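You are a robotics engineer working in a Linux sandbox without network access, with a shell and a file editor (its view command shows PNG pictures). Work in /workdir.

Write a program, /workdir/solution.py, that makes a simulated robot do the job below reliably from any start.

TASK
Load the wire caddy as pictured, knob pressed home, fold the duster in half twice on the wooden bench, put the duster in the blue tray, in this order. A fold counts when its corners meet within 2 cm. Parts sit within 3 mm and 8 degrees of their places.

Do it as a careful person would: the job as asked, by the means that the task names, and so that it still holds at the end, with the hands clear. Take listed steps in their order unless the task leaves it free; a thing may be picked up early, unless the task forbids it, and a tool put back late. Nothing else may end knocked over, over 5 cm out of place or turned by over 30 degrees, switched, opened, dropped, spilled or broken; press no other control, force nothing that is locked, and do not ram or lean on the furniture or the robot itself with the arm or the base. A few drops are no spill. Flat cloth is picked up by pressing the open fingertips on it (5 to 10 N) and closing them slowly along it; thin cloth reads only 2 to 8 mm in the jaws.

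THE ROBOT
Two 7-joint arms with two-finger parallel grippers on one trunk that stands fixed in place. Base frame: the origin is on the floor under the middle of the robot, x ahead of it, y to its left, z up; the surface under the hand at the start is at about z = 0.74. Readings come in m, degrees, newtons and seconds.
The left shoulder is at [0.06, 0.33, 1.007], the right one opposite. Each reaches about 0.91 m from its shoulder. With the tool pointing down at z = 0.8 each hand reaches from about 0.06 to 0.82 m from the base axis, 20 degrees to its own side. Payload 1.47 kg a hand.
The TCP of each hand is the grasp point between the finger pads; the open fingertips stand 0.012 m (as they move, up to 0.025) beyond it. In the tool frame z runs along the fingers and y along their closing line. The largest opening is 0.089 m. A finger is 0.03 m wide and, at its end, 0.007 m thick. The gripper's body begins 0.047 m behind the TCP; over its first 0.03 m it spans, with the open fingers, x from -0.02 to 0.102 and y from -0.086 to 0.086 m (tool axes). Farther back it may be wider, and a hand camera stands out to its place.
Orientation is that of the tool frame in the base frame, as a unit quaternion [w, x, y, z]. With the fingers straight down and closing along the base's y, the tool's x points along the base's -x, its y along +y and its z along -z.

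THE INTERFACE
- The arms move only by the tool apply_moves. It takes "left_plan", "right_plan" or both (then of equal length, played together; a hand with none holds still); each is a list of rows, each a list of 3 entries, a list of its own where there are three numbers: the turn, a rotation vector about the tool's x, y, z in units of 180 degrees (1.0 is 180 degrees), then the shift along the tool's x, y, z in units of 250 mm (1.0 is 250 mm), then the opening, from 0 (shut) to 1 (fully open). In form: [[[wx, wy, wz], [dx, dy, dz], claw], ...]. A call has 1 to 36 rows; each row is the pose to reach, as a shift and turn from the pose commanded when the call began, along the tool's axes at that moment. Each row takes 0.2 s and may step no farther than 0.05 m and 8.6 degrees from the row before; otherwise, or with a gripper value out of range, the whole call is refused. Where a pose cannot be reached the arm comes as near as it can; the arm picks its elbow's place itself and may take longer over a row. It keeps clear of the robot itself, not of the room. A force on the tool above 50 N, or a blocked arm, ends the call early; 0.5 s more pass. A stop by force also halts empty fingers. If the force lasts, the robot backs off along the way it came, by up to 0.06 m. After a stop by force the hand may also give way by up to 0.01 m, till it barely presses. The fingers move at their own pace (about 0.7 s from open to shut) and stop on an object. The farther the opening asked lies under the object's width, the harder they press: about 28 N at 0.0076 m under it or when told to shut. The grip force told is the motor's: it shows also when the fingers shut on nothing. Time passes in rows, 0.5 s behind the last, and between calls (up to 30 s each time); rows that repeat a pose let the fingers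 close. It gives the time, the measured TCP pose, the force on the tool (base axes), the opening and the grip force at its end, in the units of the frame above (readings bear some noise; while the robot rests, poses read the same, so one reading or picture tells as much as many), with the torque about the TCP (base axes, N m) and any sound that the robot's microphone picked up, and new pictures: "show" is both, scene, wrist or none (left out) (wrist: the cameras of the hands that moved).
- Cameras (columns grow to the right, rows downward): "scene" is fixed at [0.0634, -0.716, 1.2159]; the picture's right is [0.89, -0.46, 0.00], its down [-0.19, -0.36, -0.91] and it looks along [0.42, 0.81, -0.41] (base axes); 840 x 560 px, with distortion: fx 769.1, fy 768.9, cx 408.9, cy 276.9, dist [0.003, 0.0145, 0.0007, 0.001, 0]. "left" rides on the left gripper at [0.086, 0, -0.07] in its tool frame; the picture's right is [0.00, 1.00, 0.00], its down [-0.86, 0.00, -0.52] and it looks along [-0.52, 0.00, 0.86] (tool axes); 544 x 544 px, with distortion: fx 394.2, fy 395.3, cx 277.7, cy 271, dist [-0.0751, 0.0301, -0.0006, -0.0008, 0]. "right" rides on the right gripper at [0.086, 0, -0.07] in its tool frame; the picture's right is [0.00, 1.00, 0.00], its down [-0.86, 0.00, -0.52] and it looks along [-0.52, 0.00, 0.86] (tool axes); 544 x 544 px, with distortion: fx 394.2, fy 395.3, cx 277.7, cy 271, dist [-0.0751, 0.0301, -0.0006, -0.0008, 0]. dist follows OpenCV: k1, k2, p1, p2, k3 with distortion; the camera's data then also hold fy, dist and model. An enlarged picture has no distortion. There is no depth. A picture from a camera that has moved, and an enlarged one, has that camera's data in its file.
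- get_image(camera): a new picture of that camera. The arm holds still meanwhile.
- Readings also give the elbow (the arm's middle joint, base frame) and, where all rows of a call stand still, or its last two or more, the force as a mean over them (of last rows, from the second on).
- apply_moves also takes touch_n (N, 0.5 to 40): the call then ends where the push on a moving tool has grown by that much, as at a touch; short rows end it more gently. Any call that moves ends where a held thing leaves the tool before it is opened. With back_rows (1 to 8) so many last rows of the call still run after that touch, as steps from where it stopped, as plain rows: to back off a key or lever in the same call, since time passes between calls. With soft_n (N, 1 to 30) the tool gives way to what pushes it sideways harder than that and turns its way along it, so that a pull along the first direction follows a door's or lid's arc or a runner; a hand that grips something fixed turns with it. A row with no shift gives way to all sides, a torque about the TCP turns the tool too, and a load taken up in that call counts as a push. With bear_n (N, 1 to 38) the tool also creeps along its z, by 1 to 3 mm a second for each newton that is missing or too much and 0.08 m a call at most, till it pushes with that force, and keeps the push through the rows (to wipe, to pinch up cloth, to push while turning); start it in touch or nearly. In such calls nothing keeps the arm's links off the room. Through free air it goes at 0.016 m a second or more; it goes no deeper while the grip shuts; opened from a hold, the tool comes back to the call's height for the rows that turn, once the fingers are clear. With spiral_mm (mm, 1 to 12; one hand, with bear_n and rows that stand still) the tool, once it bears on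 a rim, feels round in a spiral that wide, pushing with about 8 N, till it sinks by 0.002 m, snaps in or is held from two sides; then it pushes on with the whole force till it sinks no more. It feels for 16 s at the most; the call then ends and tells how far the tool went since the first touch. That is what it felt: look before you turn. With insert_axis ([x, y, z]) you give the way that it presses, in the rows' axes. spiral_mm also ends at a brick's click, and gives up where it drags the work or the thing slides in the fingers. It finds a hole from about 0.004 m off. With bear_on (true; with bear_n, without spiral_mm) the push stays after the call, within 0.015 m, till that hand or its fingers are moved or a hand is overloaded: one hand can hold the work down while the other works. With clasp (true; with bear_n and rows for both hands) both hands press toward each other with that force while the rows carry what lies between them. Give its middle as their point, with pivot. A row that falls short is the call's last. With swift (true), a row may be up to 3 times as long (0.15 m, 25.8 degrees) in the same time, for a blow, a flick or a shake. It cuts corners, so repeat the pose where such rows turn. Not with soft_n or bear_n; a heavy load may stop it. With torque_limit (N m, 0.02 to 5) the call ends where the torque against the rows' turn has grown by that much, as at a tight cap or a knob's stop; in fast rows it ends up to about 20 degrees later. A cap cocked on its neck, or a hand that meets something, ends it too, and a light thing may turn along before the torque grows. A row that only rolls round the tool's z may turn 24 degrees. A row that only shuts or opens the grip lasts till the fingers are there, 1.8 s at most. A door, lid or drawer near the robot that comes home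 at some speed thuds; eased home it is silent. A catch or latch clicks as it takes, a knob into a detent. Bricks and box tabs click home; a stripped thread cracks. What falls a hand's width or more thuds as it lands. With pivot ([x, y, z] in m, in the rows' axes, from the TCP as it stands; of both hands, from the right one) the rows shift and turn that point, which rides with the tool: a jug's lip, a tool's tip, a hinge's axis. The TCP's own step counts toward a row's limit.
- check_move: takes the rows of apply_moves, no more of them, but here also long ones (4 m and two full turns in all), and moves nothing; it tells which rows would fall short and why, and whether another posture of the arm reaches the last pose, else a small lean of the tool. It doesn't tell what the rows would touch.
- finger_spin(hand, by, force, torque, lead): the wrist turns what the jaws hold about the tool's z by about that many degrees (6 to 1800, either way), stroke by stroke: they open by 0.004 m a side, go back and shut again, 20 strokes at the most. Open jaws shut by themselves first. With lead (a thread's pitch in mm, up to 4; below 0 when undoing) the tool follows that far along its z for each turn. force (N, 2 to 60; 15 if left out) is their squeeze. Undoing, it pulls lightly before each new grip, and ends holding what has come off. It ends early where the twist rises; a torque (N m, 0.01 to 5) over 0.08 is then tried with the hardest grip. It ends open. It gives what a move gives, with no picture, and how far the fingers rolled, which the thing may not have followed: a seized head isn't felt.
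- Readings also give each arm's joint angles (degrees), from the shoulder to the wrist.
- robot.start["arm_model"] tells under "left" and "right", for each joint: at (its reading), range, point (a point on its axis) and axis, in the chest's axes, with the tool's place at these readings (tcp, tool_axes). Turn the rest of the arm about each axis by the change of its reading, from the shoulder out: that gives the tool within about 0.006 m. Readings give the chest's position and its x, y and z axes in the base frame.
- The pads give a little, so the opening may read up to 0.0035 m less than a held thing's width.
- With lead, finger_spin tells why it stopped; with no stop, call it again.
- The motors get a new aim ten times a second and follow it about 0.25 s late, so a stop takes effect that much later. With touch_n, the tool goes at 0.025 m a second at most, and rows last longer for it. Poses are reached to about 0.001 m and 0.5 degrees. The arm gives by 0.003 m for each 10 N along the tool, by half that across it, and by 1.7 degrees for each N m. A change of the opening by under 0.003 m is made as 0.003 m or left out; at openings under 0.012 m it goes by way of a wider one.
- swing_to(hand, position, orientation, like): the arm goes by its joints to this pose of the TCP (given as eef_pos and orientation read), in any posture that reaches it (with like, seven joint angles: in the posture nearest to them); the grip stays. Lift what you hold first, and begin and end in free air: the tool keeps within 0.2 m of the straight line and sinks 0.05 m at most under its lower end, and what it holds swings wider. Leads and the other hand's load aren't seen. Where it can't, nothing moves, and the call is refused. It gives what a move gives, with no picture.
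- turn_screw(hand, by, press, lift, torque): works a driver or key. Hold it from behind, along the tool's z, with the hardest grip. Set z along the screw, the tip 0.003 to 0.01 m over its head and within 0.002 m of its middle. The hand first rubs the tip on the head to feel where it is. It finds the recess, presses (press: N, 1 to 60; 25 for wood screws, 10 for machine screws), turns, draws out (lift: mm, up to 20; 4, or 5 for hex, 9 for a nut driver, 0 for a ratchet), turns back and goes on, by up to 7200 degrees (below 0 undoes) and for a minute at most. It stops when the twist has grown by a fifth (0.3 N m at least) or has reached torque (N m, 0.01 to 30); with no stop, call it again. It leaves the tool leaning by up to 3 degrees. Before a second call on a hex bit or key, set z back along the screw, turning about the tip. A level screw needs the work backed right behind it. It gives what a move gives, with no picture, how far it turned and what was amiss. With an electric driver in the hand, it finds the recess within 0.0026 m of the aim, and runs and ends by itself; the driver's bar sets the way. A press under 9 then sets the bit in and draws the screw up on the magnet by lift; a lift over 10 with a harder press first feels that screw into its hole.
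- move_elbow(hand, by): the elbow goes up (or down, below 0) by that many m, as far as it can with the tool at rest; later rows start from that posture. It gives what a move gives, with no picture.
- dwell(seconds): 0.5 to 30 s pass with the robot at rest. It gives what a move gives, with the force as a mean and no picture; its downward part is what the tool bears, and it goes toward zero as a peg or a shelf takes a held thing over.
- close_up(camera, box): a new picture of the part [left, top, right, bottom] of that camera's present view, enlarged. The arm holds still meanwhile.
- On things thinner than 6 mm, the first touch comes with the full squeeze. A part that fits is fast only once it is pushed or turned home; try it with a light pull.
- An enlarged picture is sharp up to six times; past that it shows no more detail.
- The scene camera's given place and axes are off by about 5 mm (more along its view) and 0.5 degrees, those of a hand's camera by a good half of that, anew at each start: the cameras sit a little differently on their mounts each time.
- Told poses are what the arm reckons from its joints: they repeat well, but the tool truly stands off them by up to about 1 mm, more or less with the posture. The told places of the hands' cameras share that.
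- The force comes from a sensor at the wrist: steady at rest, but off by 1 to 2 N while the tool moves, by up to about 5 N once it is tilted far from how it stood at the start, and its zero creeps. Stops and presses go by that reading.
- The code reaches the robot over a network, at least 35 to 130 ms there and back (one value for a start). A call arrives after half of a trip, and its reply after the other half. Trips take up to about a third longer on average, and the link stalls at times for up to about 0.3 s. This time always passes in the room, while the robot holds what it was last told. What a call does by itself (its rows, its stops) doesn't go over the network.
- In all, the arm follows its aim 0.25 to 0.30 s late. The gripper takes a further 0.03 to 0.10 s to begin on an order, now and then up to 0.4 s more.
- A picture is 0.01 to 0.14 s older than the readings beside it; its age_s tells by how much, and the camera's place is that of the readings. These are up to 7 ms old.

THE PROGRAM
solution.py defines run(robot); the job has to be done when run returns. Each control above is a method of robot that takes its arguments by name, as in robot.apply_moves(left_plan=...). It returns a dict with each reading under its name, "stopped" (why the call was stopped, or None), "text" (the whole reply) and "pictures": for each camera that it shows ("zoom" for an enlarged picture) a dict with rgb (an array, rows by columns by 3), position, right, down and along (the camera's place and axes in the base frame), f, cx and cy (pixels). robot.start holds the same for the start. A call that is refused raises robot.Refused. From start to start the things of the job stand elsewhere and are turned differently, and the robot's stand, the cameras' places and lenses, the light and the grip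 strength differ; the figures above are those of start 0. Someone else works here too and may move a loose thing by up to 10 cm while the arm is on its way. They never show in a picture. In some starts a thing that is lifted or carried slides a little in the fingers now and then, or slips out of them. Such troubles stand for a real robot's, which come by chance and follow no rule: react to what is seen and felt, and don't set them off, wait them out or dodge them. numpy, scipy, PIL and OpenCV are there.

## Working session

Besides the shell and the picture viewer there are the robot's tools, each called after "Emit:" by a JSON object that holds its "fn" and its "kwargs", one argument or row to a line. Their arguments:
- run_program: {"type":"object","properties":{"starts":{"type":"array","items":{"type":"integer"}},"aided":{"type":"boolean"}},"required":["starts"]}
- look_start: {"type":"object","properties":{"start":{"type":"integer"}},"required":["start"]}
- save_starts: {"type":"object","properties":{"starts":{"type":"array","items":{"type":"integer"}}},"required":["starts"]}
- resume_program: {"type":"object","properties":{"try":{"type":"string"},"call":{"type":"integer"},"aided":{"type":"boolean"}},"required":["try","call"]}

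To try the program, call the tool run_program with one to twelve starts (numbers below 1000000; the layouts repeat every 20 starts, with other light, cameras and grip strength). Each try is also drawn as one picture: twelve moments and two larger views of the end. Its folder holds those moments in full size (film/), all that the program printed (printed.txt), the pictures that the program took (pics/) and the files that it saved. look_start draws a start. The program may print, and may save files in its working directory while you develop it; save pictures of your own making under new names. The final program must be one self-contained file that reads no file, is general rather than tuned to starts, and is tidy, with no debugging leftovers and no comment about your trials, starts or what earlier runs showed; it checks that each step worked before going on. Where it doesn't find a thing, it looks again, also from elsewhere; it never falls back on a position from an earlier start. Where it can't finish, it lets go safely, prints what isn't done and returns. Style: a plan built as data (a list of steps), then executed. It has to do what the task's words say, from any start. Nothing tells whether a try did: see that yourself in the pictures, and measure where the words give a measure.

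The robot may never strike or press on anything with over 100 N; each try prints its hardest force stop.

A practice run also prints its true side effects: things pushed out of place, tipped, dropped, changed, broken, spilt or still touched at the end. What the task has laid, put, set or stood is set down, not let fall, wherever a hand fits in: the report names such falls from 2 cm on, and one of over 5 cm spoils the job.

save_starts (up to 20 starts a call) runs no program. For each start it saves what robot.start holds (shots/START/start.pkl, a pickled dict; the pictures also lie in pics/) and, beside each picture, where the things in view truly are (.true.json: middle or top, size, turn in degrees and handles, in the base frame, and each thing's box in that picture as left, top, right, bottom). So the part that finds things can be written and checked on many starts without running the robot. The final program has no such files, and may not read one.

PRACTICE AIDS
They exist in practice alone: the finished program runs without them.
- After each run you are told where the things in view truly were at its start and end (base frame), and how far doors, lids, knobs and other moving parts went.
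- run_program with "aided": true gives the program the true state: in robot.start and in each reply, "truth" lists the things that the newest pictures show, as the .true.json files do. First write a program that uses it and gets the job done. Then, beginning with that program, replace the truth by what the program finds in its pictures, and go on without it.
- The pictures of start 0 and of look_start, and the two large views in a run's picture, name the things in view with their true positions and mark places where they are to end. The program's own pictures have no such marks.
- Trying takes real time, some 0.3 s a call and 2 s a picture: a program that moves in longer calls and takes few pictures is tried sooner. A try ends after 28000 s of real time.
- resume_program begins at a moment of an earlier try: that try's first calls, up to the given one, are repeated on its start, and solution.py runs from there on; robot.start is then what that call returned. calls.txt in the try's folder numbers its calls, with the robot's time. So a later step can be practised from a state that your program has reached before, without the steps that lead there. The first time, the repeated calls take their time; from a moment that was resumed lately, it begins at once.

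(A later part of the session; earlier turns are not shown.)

```bash
cd /workdir/dev && wc -l src/*.py && cat src/10_geometry.py src/20_view.py
```

```text
  150 src/10_geometry.py
  302 src/20_view.py
  180 src/30_find.py
  161 src/40_rig.py
  324 src/50_caddy.py
  437 src/60_duster.py
   60 src/70_run.py
 1614 total
"""Loads the wire caddy, folds the duster in half twice and lays it in the blue tray.

Everything is found with the two hand cameras. Lengths are in metres, angles in degrees.
"""
from collections import Counter, namedtuple
from contextlib import suppress

import cv2
import numpy as np
from scipy import ndimage
from scipy.spatial.transform import Rotation

BENCH_Z = 0.740
BOARD_Z = 0.751
BOARD_HALF = np.array([0.135, 0.150])
BOARD_FROM_CADDY = np.array([0.0, 0.105, 0.0])
CADDY_HALF = np.array([0.098, 0.032])
CADDY_DECK = 0.012
POST_PITCH = 0.066
POST_RADIUS = 0.004
POST_TOPS = {1: 0.0755, 0: 0.085, -1: 0.0755}
REEL_RADIUS, REEL_HEIGHT = 0.022, 0.024
KNOB_RADIUS, KNOB_HEIGHT = 0.010, 0.017
BAR_HALF = np.array([0.080, 0.011, 0.007])

SHOULDERS = {"left": np.array([0.06, 0.33]), "right": np.array([0.06, -0.33])}
FULL_WIDTH = 0.0888
FINGER_HALF = 0.014
CAMERA_AT = np.array([0.0864, 0.0, -0.0704])
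CAMERA_AXES = np.array([[0, 1, 0], [-0.85594, 0, -0.51707], [-0.51707, 0, 0.85594]]).T
DOWN = np.diag([-1.0, 1.0, -1.0])
X, Y, Z = np.eye(3)


class Setback(Exception):
    """One attempt at a step did not work; the step may be tried again."""


class Undone(Setback):
    """What the step before should have left is not there; that step has to be done again."""


# ---------------------------------------------------------------- geometry

class Pose:
    """A frame: its origin and its axes (as columns)."""

    def __init__(self, at, axes=np.eye(3)):
        self.at = np.array(at, float)
        self.axes = np.array(axes, float)

    def out(self, points):
        return np.asarray(points) @ self.axes.T + self.at

    def into(self, points):
        return (np.asarray(points) - self.at) @ self.axes

    def __mul__(self, inner):
        return Pose(self.out(inner.at), self.axes @ inner.axes)

    def inverse(self):
        return Pose(self.into(np.zeros(3)), self.axes.T)

    def moved(self, shift):
        return Pose(self.at + shift, self.axes)

    def at_height(self, z):
        return Pose([self.at[0], self.at[1], z], self.axes)

    @property
    def tilt(self):
        return np.degrees(np.arccos(np.clip(self.axes[2, 2], -1, 1)))


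def turn(vector):
    """The rotation matrix of a rotation vector in degrees."""
    return Rotation.from_rotvec(np.radians(vector)).as_matrix()


def turn_vector(matrix):
    return np.degrees(Rotation.from_matrix(matrix).as_rotvec())


def unit(vector):
    return vector / (np.linalg.norm(vector, axis=-1, keepdims=True) + 1e-12)


def length(vector):
    return np.linalg.norm(vector, axis=-1)


def wrap(angle):
    return (angle + 180) % 360 - 180


def heading(vector):
    return np.degrees(np.arctan2(vector[1], vector[0]))


def toward(angle):
    return np.array([np.cos(np.radians(angle)), np.sin(np.radians(angle)), 0.0])


def point(xy, z):
    return np.array([xy[0], xy[1], z])


def lean_of(axis):
    """The shortest rotation vector that takes the vertical into this axis."""
    if length(axis[:2]) < 1e-9:
        return X * (0 if axis[2] > 0 else 180)
    return unit(np.cross(Z, axis)) * np.degrees(np.arccos(np.clip(axis[2], -1, 1)))


def tool_axes(yaw, lean=np.zeros(3)):
    """Fingers down, the camera on the side opposite to the heading yaw, then leaned."""
    return turn(lean) @ turn(Z * yaw) @ DOWN


def yaw_and_lean(axes):
    lean = lean_of(-axes[:, 2])
    return heading(-(turn(-lean) @ axes)[:, 0]), lean


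def tip_reach(width):
    """How far the fingertips stand beyond the TCP at this opening."""
    return np.interp(width, [0, 0.008, 0.022, 0.0448, 0.0668, 0.0888],
                     [0.0242, 0.025, 0.025, 0.0237, 0.0194, 0.0122])


def box_corners(low, high):
    return np.array([[x, y, z] for x in (low[0], high[0]) for y in (low[1], high[1]) for z in (low[2], high[2])])


def box_distance(points, low, high):
    """Distance of points from a box, below zero inside it."""
    beyond = np.maximum(np.subtract(low, points), np.subtract(points, high))
    return length(np.maximum(beyond, 0)) + np.minimum(beyond.max(-1), 0)


def finger_boxes(width):
    """The fingers and their links, as boxes in the tool frame."""
    gap, tip = width / 2, tip_reach(width)
    boxes = []
    for y0, y1, half, z0, z1 in ((gap, gap + 0.011, FINGER_HALF, tip - 0.040, tip),
                                 (gap - 0.003, gap + 0.024, 0.017, tip - 0.075, tip - 0.038)):
        boxes += [((-half, y0, z0), (half, y1, z1)), ((-half, -y1, z0), (half, -y0, z1))]
    return boxes


# ---------------------------------------------------------------- pictures

BENCH_CHROMA = np.array([0.28, 0.0])


def chroma_of(rgb):
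    """Warmth and greenness of each pixel; shade changes neither."""
    r, g, b = np.moveaxis(np.log(rgb + 2.0), -1, 0)
    return np.stack([r - b, g - (r + b) / 2], -1)


def white_balance(rgb):
    """Channel gains that give the bench, the commonest brownish thing in view, its usual colour."""
    pixels = cv2.blur(rgb.astype(np.float32), (5, 5))[::4, ::4].reshape(-1, 3)
    pixels = pixels[(pixels[:, 1] > 50) & (pixels[:, 1] < 150)]
    chroma, centre = chroma_of(pixels), BENCH_CHROMA
    near = np.ones(len(pixels), bool)
    for radius in (0.25, 0.2, 0.12, 0.08, 0.06):
        closer = length(chroma - centre) < radius
        if closer.sum() > 50:
            near, centre = closer, np.median(chroma[closer], 0)
    warm, green = BENCH_CHROMA - centre
    gain = np.exp([warm / 2, green, -warm / 2])
    return (gain * 88 / np.median(pixels[near, 1] * gain[1])).astype(np.float32)


def sample(image, uv):
    flat = np.asarray(uv, np.float32).reshape(-1, uv.shape[-2], 2)
    values = cv2.remap(image, flat[..., 0], flat[..., 1], cv2.INTER_LINEAR, borderValue=0)
    return values.reshape(uv.shape[:-1] + image.shape[2:])


class View:
    """A hand camera's picture, with the camera's place and the fingers masked out."""

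    def __init__(self, picture, tool, mount, width, gain):
        self.tool, self.camera = tool, tool * mount
        self.focal = np.array([picture["f"], picture["fy"]])
        self.centre = np.array([picture["cx"], picture["cy"]])
        self.distortion = np.array(picture["dist"], float)
        self.rgb = cv2.GaussianBlur(picture["rgb"].astype(np.float32) * gain, (0, 0), 0.7)
        smooth = cv2.GaussianBlur(self.rgb, (0, 0), 1.0)
        self.hue, self.saturation, self.value = cv2.split(cv2.cvtColor(smooth, cv2.COLOR_RGB2HSV))
        self.warmth, self.greenness = np.moveaxis(chroma_of(smooth), -1, 0)
        relative = np.log(smooth + 15)
        across, down = (cv2.Sobel(relative, cv2.CV_32F, *order) / 8 for order in ((1, 0), (0, 1)))
        self.grain = np.dstack([(across ** 2 - down ** 2).sum(2), (2 * across * down).sum(2)])
        self.free = np.zeros(self.hue.shape, np.float32)
        self.free[4:-4, 4:-4] = 1
        if width is not None:
            for low, high in finger_boxes(width):
                self.hide(tool.out(box_corners(np.subtract(low, 0.0008), np.add(high, 0.0008))))

    def hide(self, points):
        cv2.fillConvexPoly(self.free, cv2.convexHull(np.int32(self.project(points))), 0)

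    def project(self, points):
        local = self.camera.into(points)
        xy = np.clip(local[..., :2] / np.maximum(local[..., 2:], 1e-3), -1.5, 1.5)
        x, y, r = xy[..., 0], xy[..., 1], (xy ** 2).sum(-1)
        k1, k2, p1, p2, k3 = self.distortion
        radial = 1 + r * (k1 + r * (k2 + r * k3))
        return self.centre + self.focal * np.stack([x * radial + 2 * p1 * x * y + p2 * (r + 2 * x * x),
                                                    y * radial + 2 * p2 * x * y + p1 * (r + 2 * y * y)], -1)

    def on_plane(self, uv, z):
        """Where the rays through these pixels meet the level plane at height z."""
        flat = ((np.asarray(uv, float) - self.centre) / self.focal).reshape(-1, 1, 2)
        xy = cv2.undistortPoints(flat, np.eye(3), self.distortion).reshape(np.shape(uv))
        rays = np.concatenate([xy, np.ones_like(xy[..., :1])], -1) @ self.camera.axes.T
        return self.camera.at + rays * (z - self.camera.at[2]) / np.minimum(rays[..., 2:], -1e-3)

    def sees(self, points):
        return sample(self.free, self.project(np.atleast_2d(points))) > 0.5

    def coloured(self, hue, spread, saturation, value=25):
        return ((abs(wrap(self.hue - hue)) < spread) & (self.saturation > saturation) & (self.value > value))


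class Map:
    """A square piece of a level plane as one view shows it; rows run along x, columns along y."""

    def __init__(self, view, middle, half, z, cell):
        self.cell, self.z = cell, z
        self.origin = np.array(middle[:2]) - half
        steps = np.arange(0, 2 * half, cell)
        self.points = np.stack(np.broadcast_arrays(self.origin[0] + steps[:, None], self.origin[1] + steps, z), -1)
        self.uv = view.project(self.points)
        self.seen = sample(view.free, self.uv) > 0.5

    def of(self, image):
        return sample(image.astype(np.float32), self.uv) * self.seen

    def disc(self, radius):
        size = 2 * int(round(radius / self.cell)) + 1
        return cv2.getStructuringElement(cv2.MORPH_ELLIPSE, (size, size))

    def patches(self, mask, thinnest=0.0, gaps=0.0):
        """The outlines of the mask's connected patches, as xy points, the largest first."""
        mask = cv2.morphologyEx(np.uint8(mask), cv2.MORPH_CLOSE, self.disc(gaps / 2))
        mask = cv2.morphologyEx(mask, cv2.MORPH_OPEN, self.disc(thinnest / 2))
        found = cv2.findContours(mask, cv2.RETR_EXTERNAL, cv2.CHAIN_APPROX_NONE)[0]
        return [self.origin + outline[:, 0, ::-1] * self.cell
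                for outline in sorted(found, key=cv2.contourArea, reverse=True) if len(outline) > 8]


def area_of(outline):
    return cv2.contourArea(np.float32(outline))


def rectangle_of(outline):
    """Middle, heading of the long side, and (long, short) size of the smallest rectangle round xy points."""
    middle, size, angle = cv2.minAreaRect(np.float32(outline * 1000))
    return np.array(middle) / 1000, angle + 90 * (size[1] > size[0]), np.array(sorted(size)[::-1]) / 1000


# ---------------------------------------------------------------- fitting known shapes to edges
# A shape is a function of the eye's place in the shape's own frame. It gives the edges that
# show from there, as an array of (point, direction) pairs.

def line_edge(start, end, count):
    start, end = np.array(start, float), np.array(end, float)
    return np.stack([np.linspace(start, end, count), np.tile(unit(end - start), (count, 1))], 1)


def ring_edge(centre, radius, count):
    angles = np.arange(count) * 2 * np.pi / count
    spokes = np.stack([np.cos(angles), np.sin(angles), 0 * angles], 1)
    return np.stack([centre + radius * spokes, np.cross(Z, spokes)], 1)


def hole_edge(centre, radius):
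    return ring_edge(centre, radius, 14) * [[1], [-1]]


def rim_edge(z, radius, count, eye, whole):
    """A drum's rim: all of it, or the arc on the eye's side."""
    ring = ring_edge(Z * z, radius, count)
    return ring if whole else ring[ring[:, 0, :2] @ eye[:2] > radius ** 2]


def flank_edges(centre, radius, low, high, count, eye):
    side = unit(np.cross(Z, eye - centre)) * radius
    return [line_edge(centre + side + Z * high, centre + side + Z * low, count),
            line_edge(centre - side + Z * low, centre - side + Z * high, count)]


def face_edges(half, z, counts, margin):
    (x, y), (nx, ny) = half[:2], counts
    return [line_edge((s * (margin - x), -s * y, z), (s * (x - margin), -s * y, z), nx) for s in (1, -1)] + \
           [line_edge((s * x, s * (margin - y), z), (s * x, s * (y - margin), z), ny) for s in (1, -1)]


def reel_shape(eye):
    edges = []
    for z in (REEL_HEIGHT / 2, -REEL_HEIGHT / 2):
        facing = eye[2] / z > 1
        edges.append(rim_edge(z, REEL_RADIUS, 48 if facing else 36, eye, facing))
        if facing:
            edges.append(hole_edge(Z * z, 0.0045))
    return np.concatenate(edges)


def knob_shape(eye):
    half, bevel = KNOB_HEIGHT / 2, 0.0014
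    edges = flank_edges(np.zeros(3), KNOB_RADIUS, 0.002 - half, half - 0.003, 6, eye)
    edges.append(rim_edge(-half, KNOB_RADIUS, 28, eye, eye[2] < -half))
    flat = ring_edge(Z * half, KNOB_RADIUS - bevel, 28)
    if unit(eye)[2] > 0.6:
        edges.append(flat)
    elif eye[2] > half:
        edges += [flat[flat[:, 0, :2] @ eye[:2] < 0], rim_edge(half - bevel, KNOB_RADIUS, 28, eye, False)]
    else:
        edges.append(rim_edge(half - bevel, KNOB_RADIUS, 28, eye, False))
    if unit(eye)[2] < -0.3:
        edges.append(hole_edge(Z * -half, 0.0038))
    return np.concatenate(edges)


def bar_shape(eye):
    holes = [hole_edge(point((k * POST_PITCH, 0), BAR_HALF[2]), 0.0044) for k in (-1, 0, 1)]
    return np.concatenate(face_edges(BAR_HALF, BAR_HALF[2], (24, 6), 0.003) + holes)


def caddy_shape(eye):
    edges = face_edges(CADDY_HALF, CADDY_DECK, (24, 10), 0.006)
    for post, top in POST_TOPS.items():
        edges += flank_edges(X * post * POST_PITCH, POST_RADIUS, CADDY_DECK + 0.015, top - 0.006, 10, eye)
    return np.concatenate(edges)


def finger_shape(eye):
    """The open fingers' outline, about the camera's nominal place."""
    y = FULL_WIDTH / 2
    edges = np.concatenate([line_edge((0.011, y, 0.01012), (-0.010, y, 0.01012), 12),
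                            line_edge((-0.01396, y, 0.007), (-0.01396, y, -0.028), 18),
                            line_edge((0.01339, y + 0.0065, 0.01245), (0.01339, y + 0.0035, 0.01245), 3),
                            line_edge((0.01339, y + 0.0092, 0.0005), (0.01339, y + 0.0092, 0.0105), 6),
                            line_edge((0.01339, y + 0.01019, -0.019), (0.01339, y + 0.01019, -0.006), 7)])
    return np.concatenate([edges, edges * [[1, -1, 1], [-1, 1, -1]]]) - [CAMERA_AT, np.zeros(3)]


def edges_in(view, shape, pose):
    """A shape's edge points that the view shows: own coordinates, pixels and normals."""
    edges = shape(pose.into(view.camera.at))
    uv = view.project(pose.out(edges[:, 0]))
    along = unit(view.project(pose.out(edges[:, 0] + 1e-4 * edges[:, 1])) - uv)
    seen = sample(view.free, uv) > 0.5
    return edges[seen, 0], uv[seen], along[seen, ::-1] * [-1, 1], seen.mean()


def edge_match(view, uv, normals):
    """From 0 to 1: how well the picture's edges run through these pixels, square to the normals."""
    doubled = np.stack([normals[:, 0] ** 2 - normals[:, 1] ** 2, 2 * normals[:, 0] * normals[:, 1]], -1)
    grain = sample(view.grain, uv)
    strength = np.sqrt(length(grain))
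    aligned = np.maximum((unit(grain) * doubled).sum(-1), 0) ** 4
    return (aligned * strength / (strength + 0.025)).mean(-1)


def rate(view, shape, pose):
    _, uv, normals, share = edges_in(view, shape, pose)
    return edge_match(view, uv, normals) * min(1.0, share / 0.7) if len(uv) > 10 else 0.0


def slide_onto_edges(view, shape, pose, reach):
    """The pose shifted level by up to reach to where the edges match best, with its rating."""
    _, uv, normals, share = edges_in(view, shape, pose)
    if len(uv) <= 10:
        return 0.0, pose
    pixels = reach * view.focal[0] / length(pose.at - view.camera.at)
    steps = np.arange(-pixels, pixels + 1, 1.5)
    shifts = np.stack(np.meshgrid(steps, steps), -1).reshape(-1, 1, 2)
    match = edge_match(view, uv + shifts, normals)
    best = view.on_plane(view.project(pose.at) + shifts[match.argmax(), 0], pose.at[2])
    return match.max() * min(1.0, share / 0.7), Pose(best, pose.axes)


def edge_offsets(view, uv, normals, reach):
    """How far along each normal the strongest edge lies, and how much it can be trusted."""
    steps = np.arange(-reach, reach + 0.01, 0.25)
    line = uv[:, None] + normals[:, None] * steps[:, None]
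    ahead, behind = (sample(view.rgb, line + side * normals[:, None]) for side in (0.75, -0.75))
    slope = length(ahead - behind) * (sample(view.free, line) > 0.9)
    peak = (slope * (1 - 0.4 * (steps / reach) ** 2)).argmax(1)
    top = slope[np.arange(len(uv)), peak]
    weight = np.maximum(slope - 0.6 * top[:, None], 0) * (abs(steps - steps[peak, None]) < 1.6)
    return (weight * steps).sum(1) / (weight.sum(1) + 1e-9), top ** 2 / (top ** 2 + 25)


def fit_shape(views, shape, pose, shift_sigma, turn_sigma, frame=np.eye(3), reaches=(5, 4, 3, 2.5, 2.5)):
    """The pose that lays the shape on the views' edges, held to the given one by sigmas along the frame's axes."""
    sigma = np.r_[shift_sigma, turn_sigma, 0.4]

    def changed(state):
        change = state * sigma
        return Pose(pose.at + frame @ change[:3], turn(frame @ change[3:6]) @ pose.axes)

    state = np.zeros(7)
    for reach in reaches:
        now, slopes, offsets, trusts = changed(state), [], [], []
        for view in views:
            own, uv, normals, _ = edges_in(view, shape, now)
            if len(uv) < 5:
                continue
            offset, trust = edge_offsets(view, uv, normals, reach)
            columns = [((view.project(changed(state + 0.01 * step).out(own)) - uv) * normals).sum(1) / 0.01
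                       for step in np.eye(7)[:6]]
            slopes.append(np.stack(columns + [np.full(len(uv), sigma[6])], 1))
            offsets.append(offset - state[6] * sigma[6])
            trusts.append(trust)
        if not slopes:
            break
        slope, offset, trust = map(np.concatenate, (slopes, offsets, trusts))
        step = np.zeros(7)
        for scale in (reach / 2, reach / 4, 0.6):
            weighted = slope.T * trust / (1 + ((offset - slope @ step) / scale) ** 2) / 0.8 ** 2
            step = np.linalg.solve(weighted @ slope + np.eye(7), weighted @ offset - state)
        state = state + step
    return changed(state)


def find_mount(pictures):
    """The camera's true place on the gripper, from how it shows the open fingers."""
    nominal = Pose(CAMERA_AT, CAMERA_AXES)
    brightest = np.max([picture["rgb"].max(2) for picture in pictures], 0)
    view = View(dict(pictures[0], rgb=np.dstack([brightest] * 3)), Pose(np.zeros(3)), nominal, None, 1.0)
    shifts = np.stack(np.meshgrid(*[np.arange(-36, 37, 2.0)] * 2), -1).reshape(-1, 1, 2)
    best, seed = -1, None
    for depth in np.arange(-0.009, 0.0091, 0.0015):
        pose = Pose(CAMERA_AT + CAMERA_AXES[:, 2] * depth)
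        _, uv, normals, _ = edges_in(view, finger_shape, pose)
        outside, inside = (sample(view.value, uv + shifts + side * normals) for side in (2.5, -2.5))
        contrast = np.clip((outside - inside) / (inside + 10), 0, 0.6).mean(1)
        if contrast.max() > best:
            distance = nominal.into(pose.out(finger_shape(None)[:, 0]))[:, 2].mean()
            best = contrast.max()
            seed = pose.moved(CAMERA_AXES[:, :2] @ (shifts[contrast.argmax(), 0] * distance / view.focal))
    fingers = fit_shape([view], finger_shape, seed, [0.003] * 3, [0.15] * 3)
    return Pose(CAMERA_AT) * fingers.inverse() * nominal
```

```bash
cd /workdir/dev && cat src/30_find.py src/40_rig.py
```

```text
# ---------------------------------------------------------------- finding the rigid things

COLOURS = {"red": (2, 9, 0.35), "orange": (21, 9, 0.50), "yellow": (48, 12, 0.52), "green": (135, 25, 0.22),
           "blue": (221, 14, 0.42), "purple": (284, 20, 0.22), "duster": (50, 11.5, 0.40)}
LEVEL = [0.1, 0.1]


def painted(view, colour, loosely=False):
    if colour == "black" and loosely:
        return (view.saturation < 0.35) & (view.value < 190)
    if colour == "black":
        neutral = (abs(view.warmth - 0.05) < 0.1) & (abs(view.greenness) < 0.07) & (view.value < 130)
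        return neutral | (view.value < 48) & (view.saturation < 0.35) & (view.warmth > -0.1)
    if colour == "white":
        return (view.saturation < 0.24) & (view.value > 105)
    if colour == "wood":
        return view.coloured(34, 9, 0.28, 135) & (view.saturation < 0.52)
    hue, spread, saturation = COLOURS[colour]
    return view.coloured(hue, 1.3 * spread, 0.55 * saturation, 12) if loosely else view.coloured(hue, spread, saturation)


def share_painted(view, colour, points, loosely=True):
    """The share of those of the points in sight that show this colour."""
    points = points[view.sees(points)]
    return sample(np.float32(painted(view, colour, loosely)), view.project(points)).mean() if len(points) else 0.0


def find_caddy(view, middle):
    """The caddy's frame: on the board, x toward its red end."""
    plan = Map(view, middle, 0.4, BOARD_Z + CADDY_DECK, 0.0015)
    for outline in plan.patches(plan.of(painted(view, "wood")) > 0.5, thinnest=0.022, gaps=0.010)[:5]:
        centre, angle, size = rectangle_of(outline)
        if not (0.15 < size[0] < 0.25 and 0.045 < size[1] < 0.10):
            continue
        seeds = [slide_onto_edges(view, caddy_shape, Pose(point(centre, BOARD_Z), turn(Z * (angle + k))), 0.03)
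                 for k in (-4, -2, 0, 2, 4)]
        caddy = fit_shape([view], caddy_shape, max(seeds, key=lambda seed: seed[0])[1],
                          [0.01, 0.01, 0.002], LEVEL + [3])
        stripe = np.linspace((0.0955, -0.025, CADDY_DECK), (0.0955, 0.025, CADDY_DECK), 12)
        for end in (caddy, caddy * Pose(np.zeros(3), turn(Z * 180))):
            if share_painted(view, "red", end.out(stripe)) > 0.4 and rate(view, caddy_shape, end) > 0.45:
                return end.at_height(BOARD_Z)
    return None


class Jig:
    """The board with the caddy in its brackets."""

    def __init__(self, caddy):
        self.caddy = caddy
        self.board = caddy * Pose(BOARD_FROM_CADDY)
        self.posts = np.concatenate([self.on_post(post, np.arange(top, CADDY_DECK, -0.005))
                                     for post, top in POST_TOPS.items()])

    def on_post(self, post, height):
        return self.caddy.out(X * post * POST_PITCH + np.multiply.outer(height, Z))

    def floor(self, at, margin=0.0):
        """The height of what lies under these points."""
        def over(frame, half):
            return np.all(abs(frame.into(at)[..., :2]) < half + margin, -1)

        return np.select([over(self.caddy, CADDY_HALF), over(self.board, BOARD_HALF)],
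                         [BOARD_Z + CADDY_DECK, BOARD_Z], BENCH_Z)

    def unrest(self, points):
        """How far a thing with these surface points floats over the floor or sinks into it."""
        sunk = (self.floor(points, -0.003) - points[:, 2]).max()
        afloat = (points[:, 2] - self.floor(points, 0.003)).min()
        return max(sunk, afloat, 0.0)


class Drum:
    """A reel or the knob. Its frame has z along the bore, toward the end that goes on top."""

    def __init__(self, colour, shape, radius, height, good):
        self.colour, self.shape, self.radius, self.height, self.good = colour, shape, radius, height, good
        self.width = 2 * radius
        self.cloud = np.concatenate([ring_edge(Z * z, share * radius, 24)[:, 0]
                                     for z, share in ((height / 2, 1), (height / 2, 0.5), (0, 1), (-height / 2, 1))])
        self.skin = np.concatenate([ring_edge(Z * z, 0.65 * radius, 12)[:, 0] for z in (0.4 * height, 0)])

    def spots(self, view, middle, half):
        """Places where a patch of the right colour and size lies, the likeliest first."""
        plan = Map(view, middle, half + 2 * self.radius, BENCH_Z + self.height, self.radius / 11)
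        inner = np.pad(plan.disc(0.85 * self.radius), 13)
        outer = plan.disc(2 * self.radius) - np.pad(plan.disc(1.55 * self.radius), 5)
        kernel = inner / inner.sum() - 0.6 * outer / outer.sum()
        match = cv2.filter2D(plan.of(painted(view, self.colour)), -1, kernel)
        match *= length(plan.points[..., :2] - middle[:2]) < half
        peaks = (match > 0.42) & (match == ndimage.maximum_filter(match, 15))
        order = np.argsort(-match[peaks])
        found = []
        for spot in plan.points[peaks][order]:
            if all(length(spot - other) > self.radius for other in found):
                found.append(spot)
        return found[:4]

    def guesses(self, view, spot, jig):
        """The ways it may rest there: standing, on a post, lying or leaning."""
        def at_height(z, axes):
            return Pose(view.on_plane(view.project(spot), z), axes)

        floors = {float(jig.floor(spot, margin)) for margin in (-0.025, 0, 0.025)}
        poses = [at_height(floor + self.height / 2, np.eye(3)) for floor in floors]
        if max(floors) > BOARD_Z:
            poses += [at_height(max(floors) + level * REEL_HEIGHT + self.height / 2, np.eye(3)) for level in (1, 2)]
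        rise = self.radius * np.sin(np.radians(24)) + self.height / 2 * np.cos(np.radians(24))
        others = [at_height(min(floors) + rise, turn(toward(angle) * 24)) for angle in range(0, 360, 45)]
        others += [at_height(floor + self.radius, turn(toward(angle) * 90))
                   for angle in range(0, 360, 20) for floor in floors if angle < 180 or self.shape is knob_shape]
        return poses, others

    def refine(self, view, guess):
        lean = 1.5 if guess.tilt < 1 else 8
        return fit_shape([view], self.shape, guess, [0.004, 0.004, 0.0012], [lean, lean, 8])

    def find(self, view, middle, half, jig):
        def merit(pose):
            return (rate(view, self.shape, pose) + 0.02 * (pose.tilt < 5)
                    - min(0.1, 30 * max(0, jig.unrest(pose.out(self.cloud)) - 0.0015)))

        for spot in self.spots(view, middle, half):
            standing, others = ([slide_onto_edges(view, self.shape, guess, 0.45 * self.radius) for guess in guesses]
                                for guesses in self.guesses(view, spot, jig))
            seeds = standing + sorted(others, key=lambda seed: -seed[0])[:5]
            best = max((self.refine(view, pose) for _, pose in seeds), key=merit)
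            if self.shows(view, best):
                return self.top_up(view, best)
        return None

    def top_up(self, view, pose):
        """The same pose with z toward the end that goes on top: for the knob, the end without a hole."""
        flipped = pose * Pose(np.zeros(3), turn(X * 180))
        if self.shape is not knob_shape:
            return pose if pose.tilt < 90 else flipped
        facing, away = (pose, flipped) if pose.into(view.camera.at)[2] > 0 else (flipped, pose)
        middle, rim = (np.median(sample(view.value, view.project(facing.out(
            ring_edge(Z * self.height / 2, radius, 12)[:, 0])))) for radius in (0.002, 0.0065))
        return away if middle < 0.75 * rim else facing

    def shows(self, view, pose):
        return rate(view, self.shape, pose) > self.good and share_painted(view, self.colour, pose.out(self.skin)) > 0.55


class Bar:
    """The top bar. Its frame has x along it and z along its holes."""

    colour, shape, good = "white", staticmethod(bar_shape), 0.45
    width, height = 2 * BAR_HALF[1], 2 * BAR_HALF[2]
    cloud = np.array([[x, y, z] for x in np.linspace(-1, 1, 33) for y in (-1, 0, 1) for z in (-1, 1)]) * BAR_HALF
    skin = np.array([[x, 0, BAR_HALF[2]] for x in (-0.05, -0.04, -0.03, -0.02, 0.02, 0.03, 0.04, 0.05)])
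    shows = Drum.shows

    def find(self, view, middle, half, jig):
        plan = Map(view, middle, half + 0.09, BOARD_Z + self.height, 0.001)
        light = plan.of(painted(view, "white") * view.value)
        for outline in [patch for level in (175, 150, 120) for patch in plan.patches(light > level, 0.010, 0.012)[:8]]:
            centre, angle, size = rectangle_of(outline)
            if not (0.09 < size[0] < 0.19 and 0.015 < size[1] < 0.04):
                continue
            poses = []
            for floor, slope in ((BOARD_Z, 0), (BENCH_Z, 0), (BOARD_Z - 0.002, 6), (BOARD_Z - 0.002, -6)):
                top = view.on_plane(view.project(point(centre, plan.z)), floor + self.height)
                guess = Pose(top - Z * BAR_HALF[2], turn(Z * angle) @ turn(Y * slope))
                guess = slide_onto_edges(view, bar_shape, guess, 0.008 + abs(0.16 - size[0]) / 2)[1]
                poses.append(fit_shape([view], bar_shape, guess, [0.004, 0.004, 0.002], [1, 1 + abs(slope) / 2, 3],
                                       guess.axes))
            best = max(poses, key=lambda pose: rate(view, bar_shape, pose) + 0.02 * (pose.tilt < 2))
            if self.shows(view, best):
                return best
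        return None


PARTS = {colour + " reel": Drum(colour, reel_shape, REEL_RADIUS, REEL_HEIGHT, 0.42)
         for colour in ("red", "black", "blue", "yellow", "green", "orange")}
PARTS["top bar"] = Bar()
PARTS["knob"] = Drum("purple", knob_shape, KNOB_RADIUS, KNOB_HEIGHT, 0.35)


# ---------------------------------------------------------------- the arms

ROW_STEP, ROW_TURN, CALL_ROWS = 0.045, 8.0, 36
POSTURES = {"left": [0, -20, 0, 118, 0, 82, 90], "right": [0, -20, 0, 118, 0, 82, 0]}
PARKED = {"left": Pose([0.33, 0.47, 1.02], tool_axes(-150)), "right": Pose([0.33, -0.47, 1.02], tool_axes(-190))}


def wrist_yaw(side, pose):
    """The pose's yaw, counted so that the wrist's stop does not lie between any two yaws."""
    middle = heading(pose.at[:2] - SHOULDERS[side]) - 180
    return middle + wrap(yaw_and_lean(pose.axes)[0] - middle)


def wrist_free(side, pose):
    return abs(wrist_yaw(side, pose) - heading(pose.at[:2] - SHOULDERS[side]) + 180) < 152


def strain(side, pose):
    """How far the wrist would lie too near to the shoulder or too far from it."""
    span = length(along_fingers(pose, -0.26).at - point(SHOULDERS[side], 1.007))
    return max(0.0, 0.205 - span, span - 0.705)


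def along_fingers(pose, distance):
    return pose.moved(pose.axes[:, 2] * distance)


def between(side, start, end, share):
    leans = [yaw_and_lean(pose.axes)[1] for pose in (start, end)]
    yaws = [wrist_yaw(side, pose) for pose in (start, end)]
    return Pose(start.at + share * (end.at - start.at),
                tool_axes(yaws[0] + share * (yaws[1] - yaws[0]), leans[0] + share * (leans[1] - leans[0])))


def rows_needed(side, start, end, step):
    swept = np.hypot(wrist_yaw(side, end) - wrist_yaw(side, start),
                     length(yaw_and_lean(end.axes)[1] - yaw_and_lean(start.axes)[1]))
    count = max(1, int(np.ceil(max(length(end.at - start.at) / step, swept / ROW_TURN))))
    while True:
        axes = [between(side, start, end, k / count).axes for k in range(count + 1)]
        if all(length(turn_vector(a.T @ b)) < ROW_TURN + 0.3 for a, b in zip(axes, axes[1:])):
            return count
        count += 1


def camera_over(target, distance, yaw, slant=0.0):
    """The tool pose from which the hand's camera looks at the target, slanted from the vertical."""
    axes = turn(Z * yaw) @ turn(Y * (31.2 - slant)) @ DOWN
    return Pose(np.array(target) - axes @ (CAMERA_AXES[:, 2] * distance + CAMERA_AT), axes)


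class Rig:
    """The two arms and their cameras, commanded by poses in the base frame."""

    def __init__(self, robot):
        self.robot, self.state = robot, robot.start
        self.opening = {side: FULL_WIDTH for side in SHOULDERS}
        self.mounts, self.gains = {}, {}
        self.sounds = ""

    def pose(self, side):
        w, x, y, z = self.state[side + "_orientation"]
        return Pose(self.state[side + "_eef_pos"], Rotation.from_quat([x, y, z, w]).as_matrix())

    def width(self, side):
        return self.state[side + "_gripper_width"]

    def force(self, side):
        return np.array(self.state[side + "_ft_force"])

    def row(self, side, pose, opening):
        shift = self.pose(side).inverse() * pose
        return [(turn_vector(shift.axes) / 180).tolist(), (shift.at / 0.25).tolist(),
                float(np.clip(opening / FULL_WIDTH, 0, 1))]

    def apply(self, plans, options):
        self.state = self.robot.apply_moves(**plans, **options)
        self.sounds += str(self.state.get("heard", ""))

    def rows_through(self, ways, step):
        """Each hand's poses row by row, and for each row the number of the waypoint it leads to."""
        tracks, leads = {side: [self.pose(side)] for side in ways}, []
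        for index, goals in enumerate(zip(*ways.values())):
            count = max(rows_needed(side, tracks[side][-1], goal, step) for side, goal in zip(ways, goals))
            for side, goal in zip(ways, goals):
                start = tracks[side][-1]
                tracks[side] += [between(side, start, goal, k / count) for k in range(1, count + 1)]
            leads += [index] * count
        return {side: track[1:] for side, track in tracks.items()}, leads

    def play(self, ways, step=ROW_STEP, **options):
        """Moves the hands together through their waypoints. True if nothing stopped them."""
        for _ in range(6):
            tracks, leads = self.rows_through(ways, step)
            plans = {side + "_plan": [self.row(side, pose, self.opening[side]) for pose in track[:CALL_ROWS]]
                     for side, track in tracks.items()}
            self.apply(plans, options)
            if self.state["stopped"] or len(leads) <= CALL_ROWS:
                break
            ways = {side: way[leads[CALL_ROWS]:] for side, way in ways.items()}
        return not self.state["stopped"]

    def move(self, side, *way, **options):
        return self.play({side: way}, **options)

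    def is_at(self, side, goal, within=0.004):
        pose = self.pose(side)
        return length(pose.at - goal.at) < within and length(turn_vector(pose.axes.T @ goal.axes)) < within * 750

    def way_over(self, side, goal, height):
        """Waypoints that go up to the height, across, and down to the goal."""
        here = self.pose(side)
        return ([here.at_height(height)] * bool(here.at[2] < height - 0.002)
                + [goal.at_height(height)] * bool(goal.at[2] < height - 0.002) + [goal])

    def travel(self, side, goal, height, within=0.004):
        if not self.move(side, *self.way_over(side, goal, height)):
            raise Setback(f"the {side} hand was stopped on its way ({self.state['stopped']})")
        if not self.is_at(side, goal, within):
            self.move(side, goal)
            if not self.is_at(side, goal, within):
                raise Setback(f"the {side} hand does not reach {np.round(goal.at, 2)}")

    def reaches(self, side, *way):
        track = self.rows_through({side: way}, 0.2)[0][side]
        rows = [self.row(side, pose, self.opening[side]) for pose in track[::-1][::1 + len(track) // CALL_ROWS][::-1]]
        return "fall short" not in self.robot.check_move(**{side + "_plan": rows})["text"]

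    def swing(self, side, goal):
        """Brings the arm to the goal in its usual posture."""
        x, y, z, w = Rotation.from_matrix(goal.axes).as_quat().tolist()
        try:
            self.state = self.robot.swing_to(hand=side, position=goal.at.tolist(), orientation=[w, x, y, z],
                                             like=POSTURES[side])
        except self.robot.Refused:
            self.move(side, goal)

    def fingers(self, openings, shifts=None, **options):
        """Runs the fingers through lists of openings, the hands still or shifted by as many vectors."""
        shifts = shifts or {side: np.zeros((len(widths), 3)) for side, widths in openings.items()}
        plans = {side + "_plan": [self.row(side, self.pose(side).moved(shift), width)
                                  for width, shift in zip(widths, shifts[side])] for side, widths in openings.items()}
        self.opening.update({side: widths[-1] for side, widths in openings.items()})
        self.apply(plans, options)

    def picture(self, side):
        return self.robot.get_image(camera=side)["pictures"][side]

    def calibrate(self, side):
        """Learns the camera's mount and colour cast; the hand is open and looks at the bench."""
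        picture = self.picture(side)
        self.mounts[side] = find_mount([picture, self.robot.start["pictures"][side]])
        self.gains[side] = white_balance(picture["rgb"])

    def look(self, side, holding=False):
        picture = self.picture(side)
        told = np.array([picture["right"], picture["down"], picture["along"]]).T
        tool = Pose(self.pose(side).at, Rotation.from_matrix(told @ CAMERA_AXES.T).as_matrix())
        return View(picture, tool, self.mounts[side], None if holding else self.width(side), self.gains[side])
```

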